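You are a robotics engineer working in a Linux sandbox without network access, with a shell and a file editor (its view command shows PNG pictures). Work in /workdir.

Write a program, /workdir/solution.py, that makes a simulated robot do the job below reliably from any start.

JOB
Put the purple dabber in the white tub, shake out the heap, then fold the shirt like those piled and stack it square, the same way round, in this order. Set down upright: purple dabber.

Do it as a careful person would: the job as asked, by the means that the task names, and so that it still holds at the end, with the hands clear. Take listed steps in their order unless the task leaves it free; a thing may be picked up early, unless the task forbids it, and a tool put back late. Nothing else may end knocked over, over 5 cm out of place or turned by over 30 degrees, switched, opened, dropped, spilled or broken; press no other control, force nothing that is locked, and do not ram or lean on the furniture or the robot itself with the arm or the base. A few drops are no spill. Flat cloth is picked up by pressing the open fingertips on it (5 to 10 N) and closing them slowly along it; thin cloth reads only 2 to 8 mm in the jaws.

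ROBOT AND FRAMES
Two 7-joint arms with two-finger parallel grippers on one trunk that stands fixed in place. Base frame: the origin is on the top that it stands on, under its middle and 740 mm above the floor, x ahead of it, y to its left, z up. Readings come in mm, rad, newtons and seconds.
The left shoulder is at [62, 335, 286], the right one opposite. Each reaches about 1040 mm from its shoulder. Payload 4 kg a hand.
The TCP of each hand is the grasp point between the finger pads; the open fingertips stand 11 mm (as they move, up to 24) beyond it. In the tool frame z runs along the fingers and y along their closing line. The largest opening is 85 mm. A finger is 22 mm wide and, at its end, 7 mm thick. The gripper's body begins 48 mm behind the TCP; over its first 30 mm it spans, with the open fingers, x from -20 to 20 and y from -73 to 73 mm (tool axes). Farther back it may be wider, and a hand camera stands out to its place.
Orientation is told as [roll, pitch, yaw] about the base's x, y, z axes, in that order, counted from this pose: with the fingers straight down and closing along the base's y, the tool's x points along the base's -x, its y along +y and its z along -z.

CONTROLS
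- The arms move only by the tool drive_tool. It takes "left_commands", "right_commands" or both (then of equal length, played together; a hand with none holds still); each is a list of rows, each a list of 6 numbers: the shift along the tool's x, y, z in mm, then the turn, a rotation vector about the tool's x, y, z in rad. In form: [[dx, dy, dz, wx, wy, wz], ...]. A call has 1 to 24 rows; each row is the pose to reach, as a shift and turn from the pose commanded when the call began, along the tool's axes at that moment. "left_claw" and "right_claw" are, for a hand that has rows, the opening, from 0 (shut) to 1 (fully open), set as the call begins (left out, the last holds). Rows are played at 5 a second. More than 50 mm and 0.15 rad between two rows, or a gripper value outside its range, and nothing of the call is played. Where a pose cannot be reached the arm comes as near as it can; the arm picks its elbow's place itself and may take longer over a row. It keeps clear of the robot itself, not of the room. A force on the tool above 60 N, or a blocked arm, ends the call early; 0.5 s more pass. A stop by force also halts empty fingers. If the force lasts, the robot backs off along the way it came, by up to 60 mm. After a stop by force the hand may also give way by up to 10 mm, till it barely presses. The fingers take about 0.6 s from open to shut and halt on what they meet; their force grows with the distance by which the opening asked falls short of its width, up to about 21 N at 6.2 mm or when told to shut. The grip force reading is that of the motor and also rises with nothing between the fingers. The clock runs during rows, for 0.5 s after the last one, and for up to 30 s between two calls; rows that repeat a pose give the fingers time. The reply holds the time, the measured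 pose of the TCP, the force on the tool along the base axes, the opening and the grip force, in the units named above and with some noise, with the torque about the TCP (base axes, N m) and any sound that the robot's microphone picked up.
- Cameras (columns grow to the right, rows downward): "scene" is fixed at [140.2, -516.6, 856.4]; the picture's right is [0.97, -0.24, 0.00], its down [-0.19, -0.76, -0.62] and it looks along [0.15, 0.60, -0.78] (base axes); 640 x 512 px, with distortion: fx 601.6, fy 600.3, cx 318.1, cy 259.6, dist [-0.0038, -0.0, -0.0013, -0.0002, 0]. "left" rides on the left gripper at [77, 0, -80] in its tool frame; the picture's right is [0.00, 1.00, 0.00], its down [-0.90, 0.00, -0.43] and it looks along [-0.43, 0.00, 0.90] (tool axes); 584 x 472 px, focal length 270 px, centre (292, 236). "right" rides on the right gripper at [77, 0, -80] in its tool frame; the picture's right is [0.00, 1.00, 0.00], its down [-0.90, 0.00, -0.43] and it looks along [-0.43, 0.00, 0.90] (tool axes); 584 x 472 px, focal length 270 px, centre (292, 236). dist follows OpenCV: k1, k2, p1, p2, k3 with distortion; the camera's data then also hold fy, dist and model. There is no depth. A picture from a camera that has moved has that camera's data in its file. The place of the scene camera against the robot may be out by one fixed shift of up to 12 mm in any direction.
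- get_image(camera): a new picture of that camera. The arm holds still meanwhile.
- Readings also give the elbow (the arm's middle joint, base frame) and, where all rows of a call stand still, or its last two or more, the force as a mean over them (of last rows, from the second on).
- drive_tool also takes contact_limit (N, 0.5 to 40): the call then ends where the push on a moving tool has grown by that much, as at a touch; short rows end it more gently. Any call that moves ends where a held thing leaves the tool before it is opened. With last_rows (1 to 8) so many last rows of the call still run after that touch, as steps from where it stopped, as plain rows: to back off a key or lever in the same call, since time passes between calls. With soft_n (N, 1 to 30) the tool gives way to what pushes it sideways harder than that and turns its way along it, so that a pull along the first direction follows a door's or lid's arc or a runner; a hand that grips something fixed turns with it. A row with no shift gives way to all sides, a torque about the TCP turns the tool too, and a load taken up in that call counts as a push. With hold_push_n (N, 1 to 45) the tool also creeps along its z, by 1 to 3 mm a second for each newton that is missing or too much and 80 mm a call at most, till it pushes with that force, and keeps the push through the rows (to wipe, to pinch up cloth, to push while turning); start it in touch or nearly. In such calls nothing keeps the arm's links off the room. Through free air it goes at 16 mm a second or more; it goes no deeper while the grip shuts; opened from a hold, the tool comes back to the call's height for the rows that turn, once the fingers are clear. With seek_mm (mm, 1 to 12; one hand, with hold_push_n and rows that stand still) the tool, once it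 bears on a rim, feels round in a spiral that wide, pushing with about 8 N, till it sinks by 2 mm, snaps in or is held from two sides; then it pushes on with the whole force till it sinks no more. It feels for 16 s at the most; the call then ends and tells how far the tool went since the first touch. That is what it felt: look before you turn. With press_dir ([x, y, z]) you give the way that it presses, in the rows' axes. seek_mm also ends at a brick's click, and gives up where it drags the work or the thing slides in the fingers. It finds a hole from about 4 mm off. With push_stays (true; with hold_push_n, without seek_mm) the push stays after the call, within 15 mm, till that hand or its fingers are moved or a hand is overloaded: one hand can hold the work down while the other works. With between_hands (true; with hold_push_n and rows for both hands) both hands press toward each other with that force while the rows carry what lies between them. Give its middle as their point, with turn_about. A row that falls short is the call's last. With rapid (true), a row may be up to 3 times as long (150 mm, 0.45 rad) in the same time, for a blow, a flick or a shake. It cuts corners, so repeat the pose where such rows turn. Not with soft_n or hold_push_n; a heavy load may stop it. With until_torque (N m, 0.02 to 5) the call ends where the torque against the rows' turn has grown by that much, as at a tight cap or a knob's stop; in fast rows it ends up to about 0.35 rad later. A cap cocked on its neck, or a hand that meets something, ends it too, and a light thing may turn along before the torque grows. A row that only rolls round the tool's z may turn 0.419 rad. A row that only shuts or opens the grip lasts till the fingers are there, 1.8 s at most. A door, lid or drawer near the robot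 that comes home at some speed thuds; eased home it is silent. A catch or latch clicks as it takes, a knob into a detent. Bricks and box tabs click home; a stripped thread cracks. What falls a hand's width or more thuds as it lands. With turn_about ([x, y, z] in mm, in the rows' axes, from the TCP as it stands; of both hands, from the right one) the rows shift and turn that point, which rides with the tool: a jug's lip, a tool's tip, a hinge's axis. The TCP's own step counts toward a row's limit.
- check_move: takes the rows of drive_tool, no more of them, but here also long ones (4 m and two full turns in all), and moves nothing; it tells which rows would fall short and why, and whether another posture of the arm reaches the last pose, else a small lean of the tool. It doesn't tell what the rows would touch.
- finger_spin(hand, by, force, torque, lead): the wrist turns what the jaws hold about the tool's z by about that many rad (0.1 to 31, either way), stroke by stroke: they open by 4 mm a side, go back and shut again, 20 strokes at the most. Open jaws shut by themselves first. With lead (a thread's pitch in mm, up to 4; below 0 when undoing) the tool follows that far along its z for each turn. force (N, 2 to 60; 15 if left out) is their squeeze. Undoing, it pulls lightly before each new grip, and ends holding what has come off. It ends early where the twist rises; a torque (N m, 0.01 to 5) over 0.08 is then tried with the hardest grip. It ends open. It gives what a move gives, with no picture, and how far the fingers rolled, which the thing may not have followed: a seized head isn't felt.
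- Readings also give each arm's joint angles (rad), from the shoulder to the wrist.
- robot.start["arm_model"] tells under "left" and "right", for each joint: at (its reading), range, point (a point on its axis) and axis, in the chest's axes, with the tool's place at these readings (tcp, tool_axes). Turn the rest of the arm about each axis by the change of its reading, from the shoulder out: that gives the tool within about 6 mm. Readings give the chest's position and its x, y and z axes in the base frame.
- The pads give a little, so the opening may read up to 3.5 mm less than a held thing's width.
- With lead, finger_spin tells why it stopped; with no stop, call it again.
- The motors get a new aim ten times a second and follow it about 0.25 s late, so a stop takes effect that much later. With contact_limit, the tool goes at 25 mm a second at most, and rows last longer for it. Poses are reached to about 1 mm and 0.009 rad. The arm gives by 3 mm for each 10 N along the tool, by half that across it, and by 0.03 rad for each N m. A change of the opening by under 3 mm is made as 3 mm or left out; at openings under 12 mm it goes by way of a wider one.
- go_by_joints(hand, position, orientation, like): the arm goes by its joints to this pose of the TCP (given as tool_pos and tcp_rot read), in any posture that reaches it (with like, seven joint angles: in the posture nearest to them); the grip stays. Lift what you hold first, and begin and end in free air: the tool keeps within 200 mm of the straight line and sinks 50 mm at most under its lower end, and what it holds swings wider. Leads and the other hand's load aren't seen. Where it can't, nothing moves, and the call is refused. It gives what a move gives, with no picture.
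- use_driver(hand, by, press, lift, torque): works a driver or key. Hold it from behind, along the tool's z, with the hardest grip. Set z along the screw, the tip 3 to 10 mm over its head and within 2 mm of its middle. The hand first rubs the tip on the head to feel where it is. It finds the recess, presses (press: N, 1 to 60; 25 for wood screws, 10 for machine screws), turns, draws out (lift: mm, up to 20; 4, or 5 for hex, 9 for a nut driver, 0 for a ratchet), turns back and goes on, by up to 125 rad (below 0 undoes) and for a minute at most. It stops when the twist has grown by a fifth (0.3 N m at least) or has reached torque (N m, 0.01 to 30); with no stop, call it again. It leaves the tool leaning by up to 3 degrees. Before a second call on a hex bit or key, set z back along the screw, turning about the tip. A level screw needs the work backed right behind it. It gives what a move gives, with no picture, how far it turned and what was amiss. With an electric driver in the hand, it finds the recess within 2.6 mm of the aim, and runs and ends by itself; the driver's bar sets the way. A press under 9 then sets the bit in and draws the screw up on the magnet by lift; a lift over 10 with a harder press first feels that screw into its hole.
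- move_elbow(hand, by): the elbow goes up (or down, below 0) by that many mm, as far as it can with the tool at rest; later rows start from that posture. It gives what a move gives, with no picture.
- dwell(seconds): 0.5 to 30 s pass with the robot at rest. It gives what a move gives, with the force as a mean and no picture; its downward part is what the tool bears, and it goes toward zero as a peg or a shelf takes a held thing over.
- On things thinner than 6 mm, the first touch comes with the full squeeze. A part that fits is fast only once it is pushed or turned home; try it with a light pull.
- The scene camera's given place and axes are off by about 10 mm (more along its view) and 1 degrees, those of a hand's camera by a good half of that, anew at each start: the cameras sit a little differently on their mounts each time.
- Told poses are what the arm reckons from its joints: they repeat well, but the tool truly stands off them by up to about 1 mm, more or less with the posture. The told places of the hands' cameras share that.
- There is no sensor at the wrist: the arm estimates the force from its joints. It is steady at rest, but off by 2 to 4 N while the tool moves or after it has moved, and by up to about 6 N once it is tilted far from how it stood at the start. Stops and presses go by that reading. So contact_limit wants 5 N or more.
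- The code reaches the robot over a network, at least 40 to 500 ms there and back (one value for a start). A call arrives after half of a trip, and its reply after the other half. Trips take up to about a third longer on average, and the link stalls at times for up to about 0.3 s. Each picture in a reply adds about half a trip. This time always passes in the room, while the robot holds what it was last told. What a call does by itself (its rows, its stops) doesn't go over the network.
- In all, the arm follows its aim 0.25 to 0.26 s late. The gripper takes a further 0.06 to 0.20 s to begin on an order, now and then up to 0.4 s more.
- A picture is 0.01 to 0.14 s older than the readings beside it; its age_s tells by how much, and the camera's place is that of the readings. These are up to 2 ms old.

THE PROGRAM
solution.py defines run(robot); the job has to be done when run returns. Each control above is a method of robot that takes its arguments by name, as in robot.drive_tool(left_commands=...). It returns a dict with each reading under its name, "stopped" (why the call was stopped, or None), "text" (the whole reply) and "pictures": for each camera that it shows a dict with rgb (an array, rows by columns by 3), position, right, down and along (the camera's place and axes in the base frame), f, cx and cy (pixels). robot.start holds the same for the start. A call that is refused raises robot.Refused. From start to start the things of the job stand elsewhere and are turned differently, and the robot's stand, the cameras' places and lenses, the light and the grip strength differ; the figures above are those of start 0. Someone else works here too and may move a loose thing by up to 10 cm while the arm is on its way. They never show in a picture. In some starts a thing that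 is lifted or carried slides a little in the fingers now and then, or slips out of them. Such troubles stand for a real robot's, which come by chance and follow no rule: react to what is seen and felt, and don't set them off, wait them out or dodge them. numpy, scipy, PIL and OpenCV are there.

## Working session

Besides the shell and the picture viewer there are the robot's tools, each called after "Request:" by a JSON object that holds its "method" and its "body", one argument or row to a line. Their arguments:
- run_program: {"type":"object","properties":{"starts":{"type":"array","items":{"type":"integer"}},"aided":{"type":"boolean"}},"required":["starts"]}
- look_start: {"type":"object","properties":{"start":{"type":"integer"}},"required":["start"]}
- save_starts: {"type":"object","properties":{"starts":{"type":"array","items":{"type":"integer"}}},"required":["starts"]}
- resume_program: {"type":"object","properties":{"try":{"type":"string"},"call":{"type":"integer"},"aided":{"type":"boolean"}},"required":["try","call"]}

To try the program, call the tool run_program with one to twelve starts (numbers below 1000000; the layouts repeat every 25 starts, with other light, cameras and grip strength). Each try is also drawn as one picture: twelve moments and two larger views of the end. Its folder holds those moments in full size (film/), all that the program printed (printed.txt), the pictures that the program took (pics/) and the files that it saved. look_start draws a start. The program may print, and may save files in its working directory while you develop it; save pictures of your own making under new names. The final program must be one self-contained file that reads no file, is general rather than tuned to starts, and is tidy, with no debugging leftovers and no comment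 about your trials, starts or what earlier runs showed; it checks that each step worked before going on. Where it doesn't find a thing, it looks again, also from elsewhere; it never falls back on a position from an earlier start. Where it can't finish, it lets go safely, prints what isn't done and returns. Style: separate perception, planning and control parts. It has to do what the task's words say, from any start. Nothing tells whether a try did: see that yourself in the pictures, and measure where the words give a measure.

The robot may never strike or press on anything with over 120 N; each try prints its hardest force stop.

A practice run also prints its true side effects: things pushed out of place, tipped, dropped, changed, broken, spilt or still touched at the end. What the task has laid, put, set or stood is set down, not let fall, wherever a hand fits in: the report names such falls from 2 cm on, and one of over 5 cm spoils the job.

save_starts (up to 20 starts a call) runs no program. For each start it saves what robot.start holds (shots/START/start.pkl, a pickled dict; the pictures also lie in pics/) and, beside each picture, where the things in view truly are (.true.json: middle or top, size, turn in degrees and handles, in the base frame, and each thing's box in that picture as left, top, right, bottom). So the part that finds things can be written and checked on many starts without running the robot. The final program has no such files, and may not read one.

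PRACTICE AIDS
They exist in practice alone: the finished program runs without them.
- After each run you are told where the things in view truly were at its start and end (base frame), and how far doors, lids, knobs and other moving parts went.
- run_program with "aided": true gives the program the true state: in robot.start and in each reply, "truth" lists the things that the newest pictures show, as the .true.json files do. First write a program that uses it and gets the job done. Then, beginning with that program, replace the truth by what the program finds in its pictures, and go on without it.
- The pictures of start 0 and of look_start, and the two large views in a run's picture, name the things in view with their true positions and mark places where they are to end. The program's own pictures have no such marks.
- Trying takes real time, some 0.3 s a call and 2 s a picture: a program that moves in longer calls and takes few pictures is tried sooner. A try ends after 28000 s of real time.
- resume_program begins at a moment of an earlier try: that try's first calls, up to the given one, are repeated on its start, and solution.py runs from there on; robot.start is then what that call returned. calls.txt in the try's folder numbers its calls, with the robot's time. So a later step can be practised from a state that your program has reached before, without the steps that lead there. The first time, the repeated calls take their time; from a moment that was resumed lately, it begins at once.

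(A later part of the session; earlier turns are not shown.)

View /workdir/viz/s232.png

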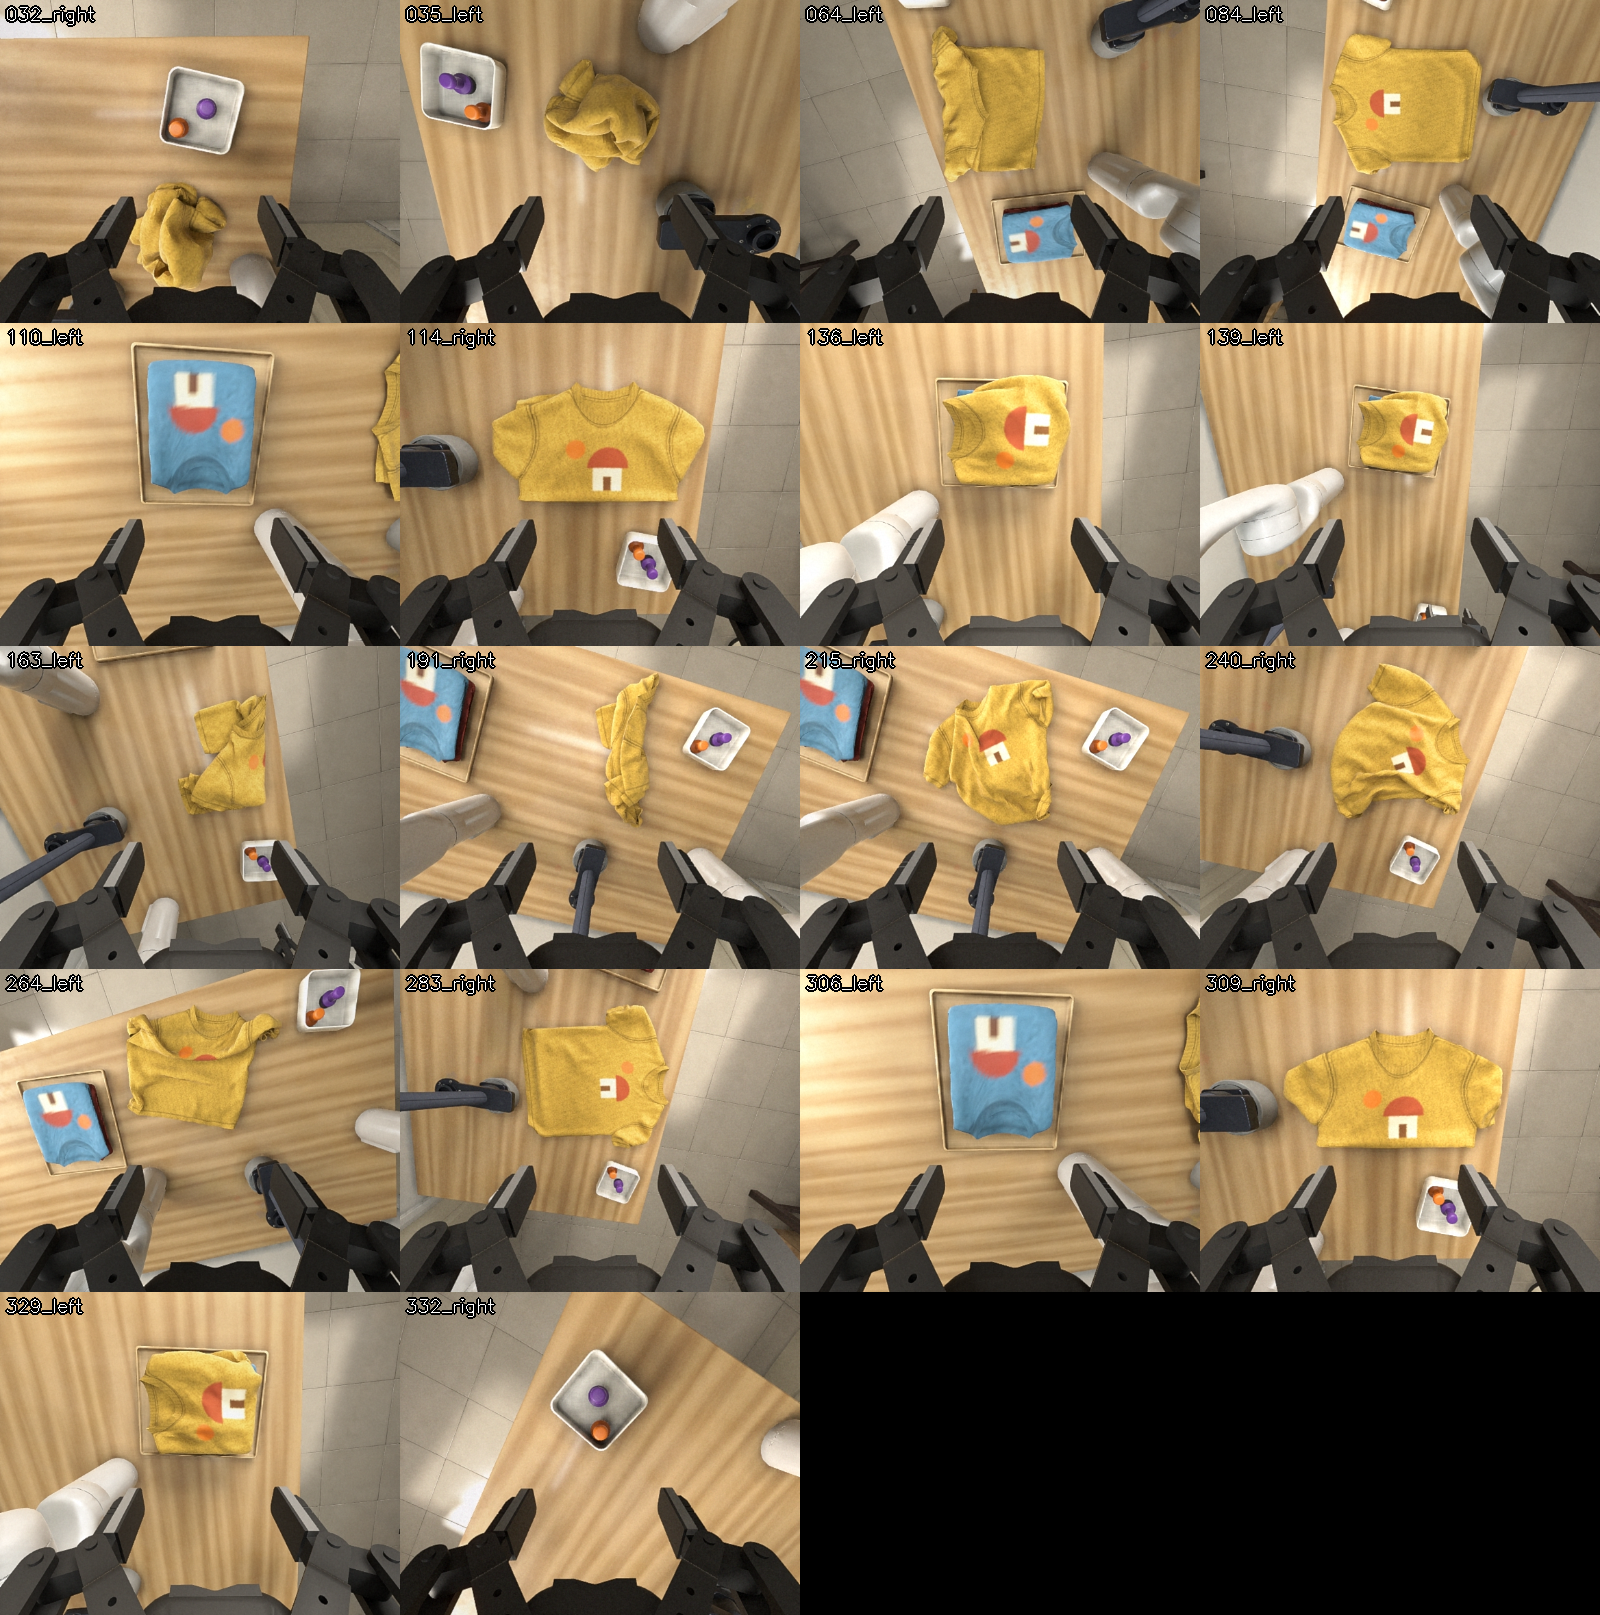

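View /workdir/viz/s214.png

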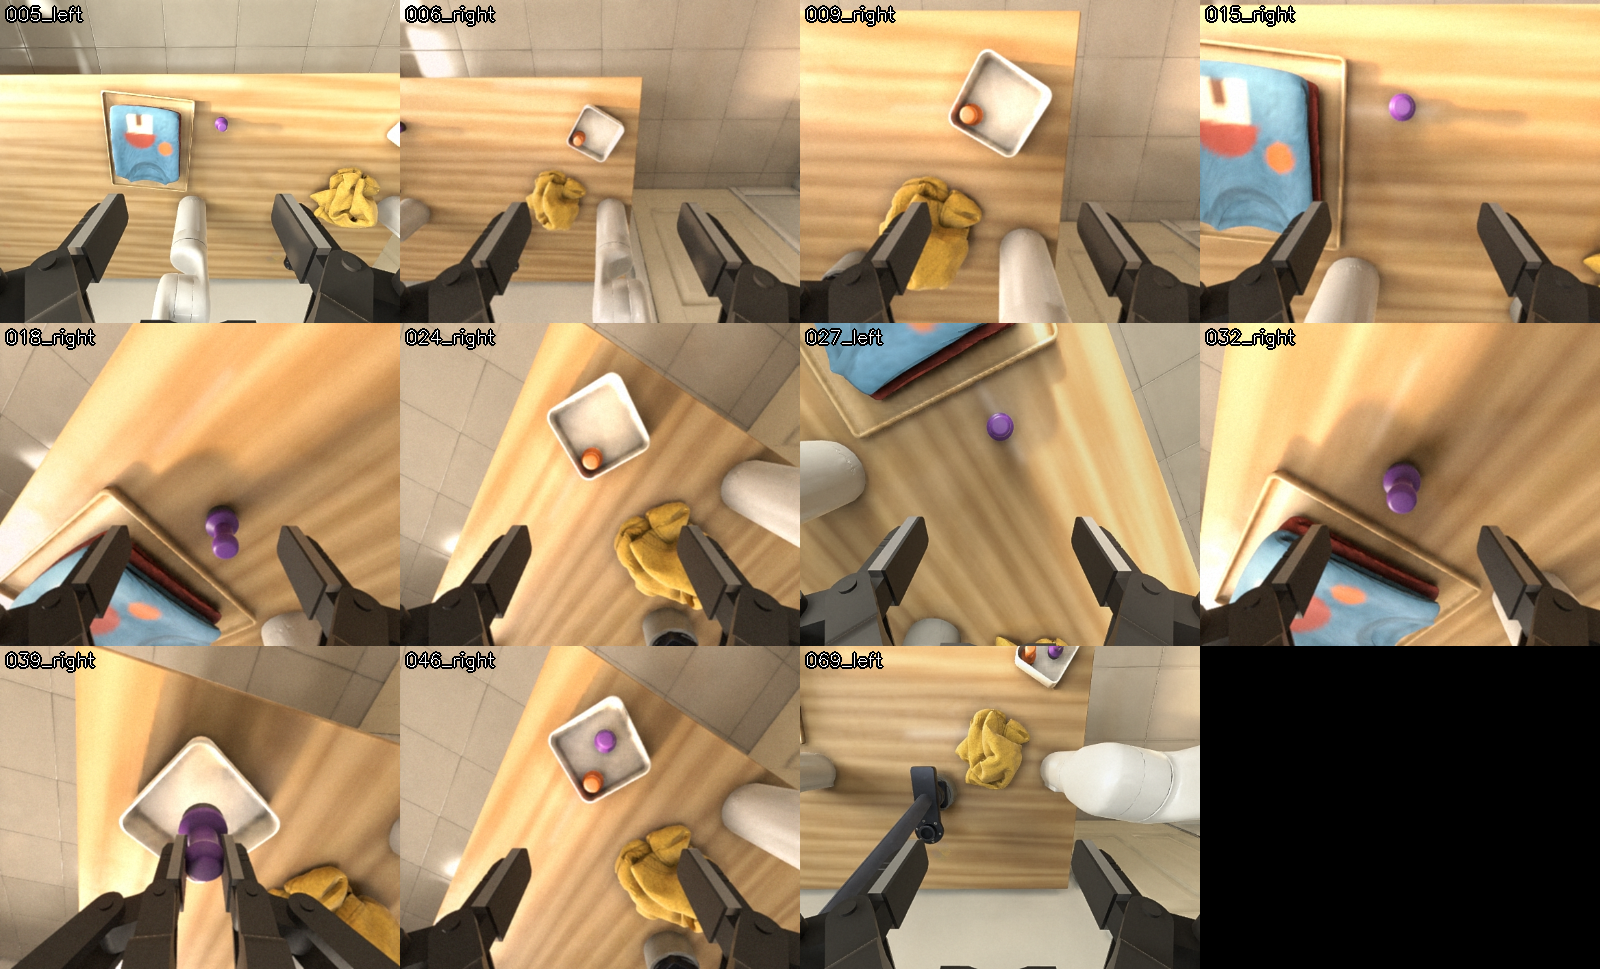

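View /workdir/viz/s230.png

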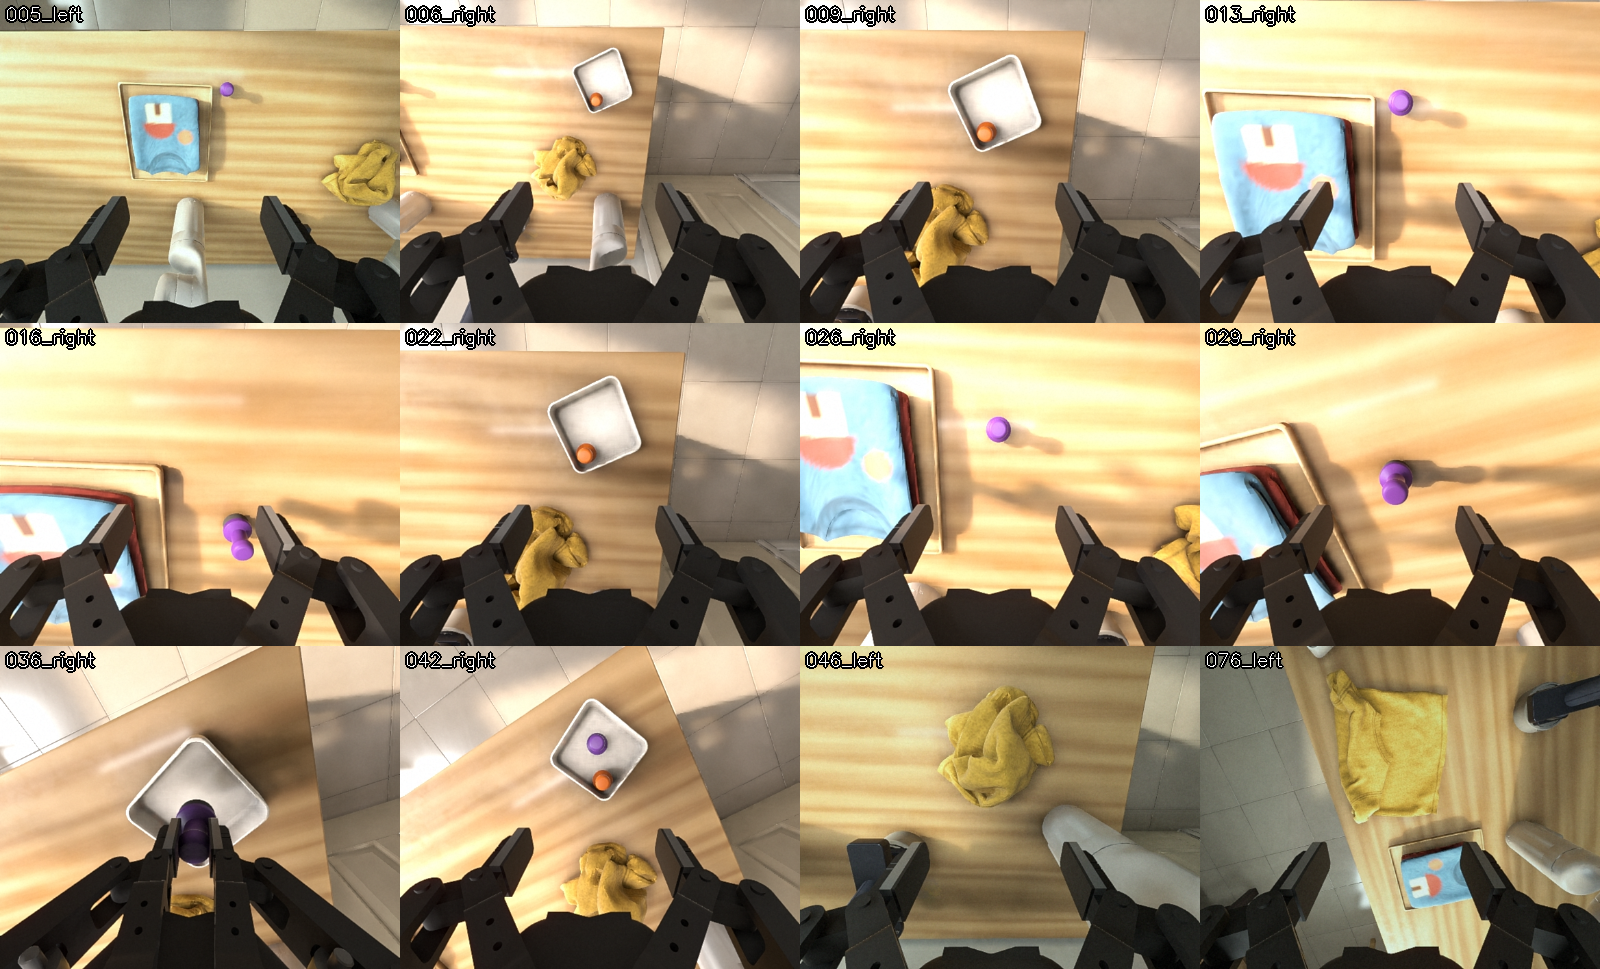

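View /workdir/viz/s233.png

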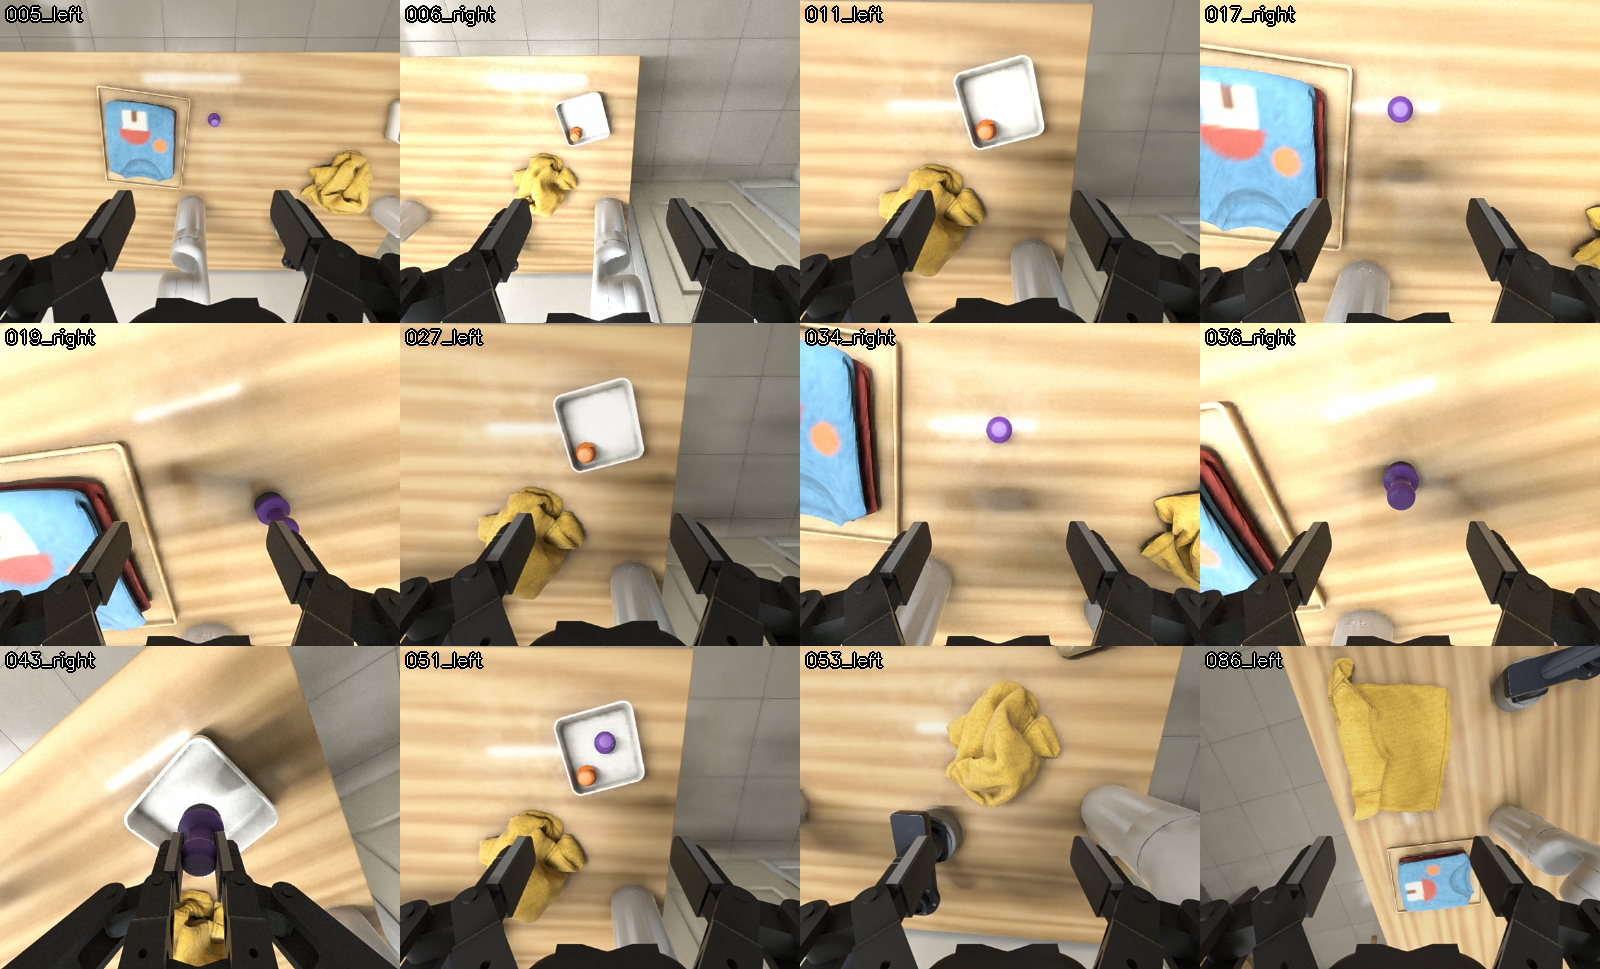

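View /workdir/runs/049_start232/film.png

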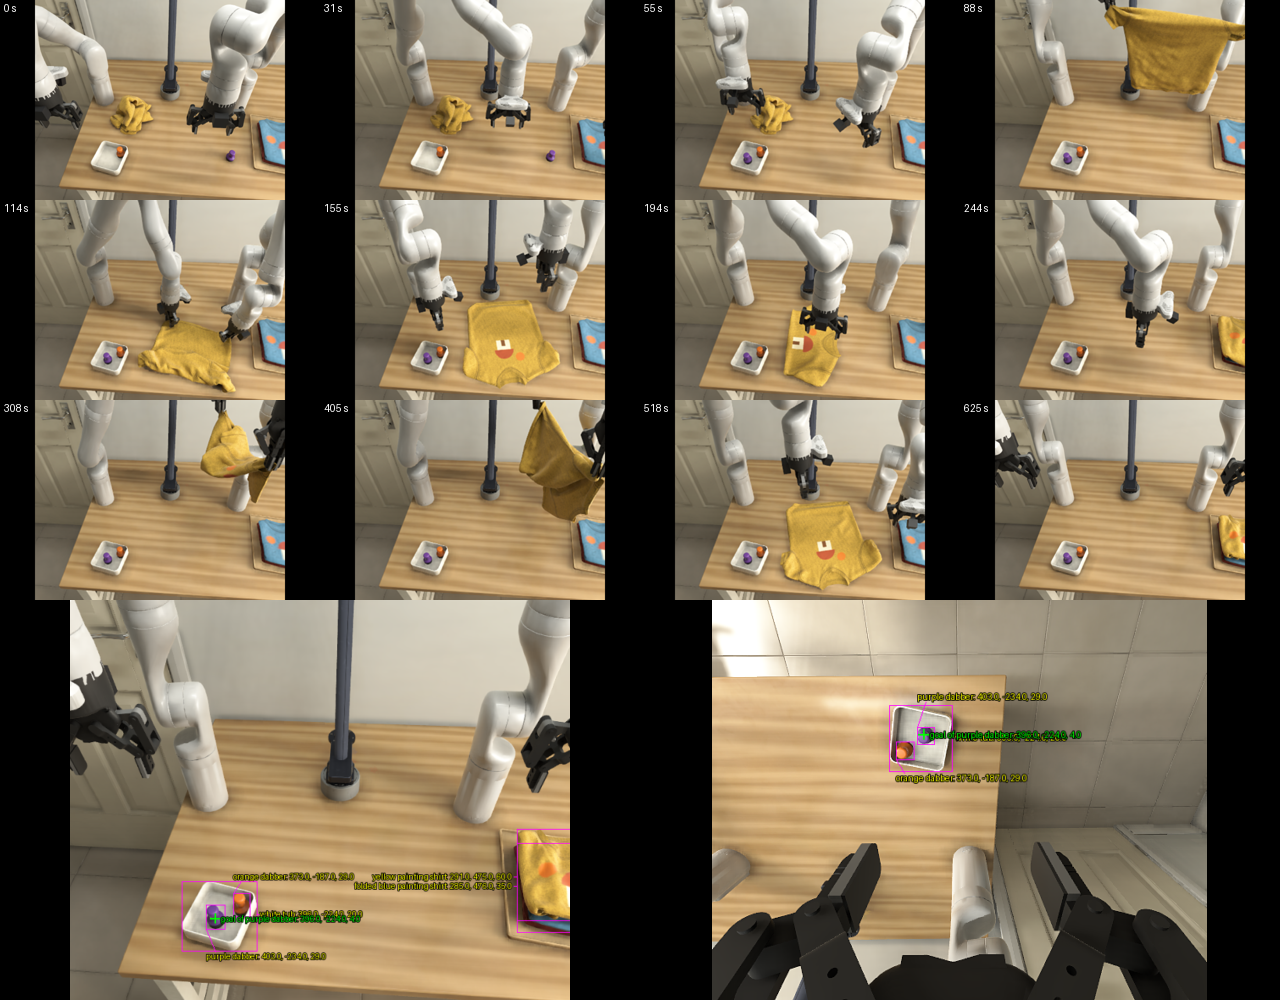

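```bash
cd /workdir; md5sum solution.py runs/049_start2{14,23,33}/solution.py; wc -l solution.py; grep -n "^import\|^from" solution.py; echo ---; grep -n -i "open(\|imwrite\|imread\|pickle\|truth\|debug\|trial\|np\.save\|np\.load\|TODO" solution.py; echo ---; grep -n "print(" solution.py; python3 -m pyflakes solution.py 2>&1 | head
```

```text
63794c8c8d0b28db8473099213964752  solution.py
63794c8c8d0b28db8473099213964752  runs/049_start214/solution.py
63794c8c8d0b28db8473099213964752  runs/049_start223/solution.py
63794c8c8d0b28db8473099213964752  runs/049_start233/solution.py
1677 solution.py
6:import itertools
7:from contextlib import suppress
8:from dataclasses import dataclass
10:import cv2
11:import numpy as np
12:from scipy import linalg, ndimage, spatial, stats
13:from scipy.spatial.transform import Rotation
---
---
1672:            print(f"Not done: {'; '.join(name for name, _ in steps[done:])} ({trouble}).")
python3.13: No module named pyflakes
```

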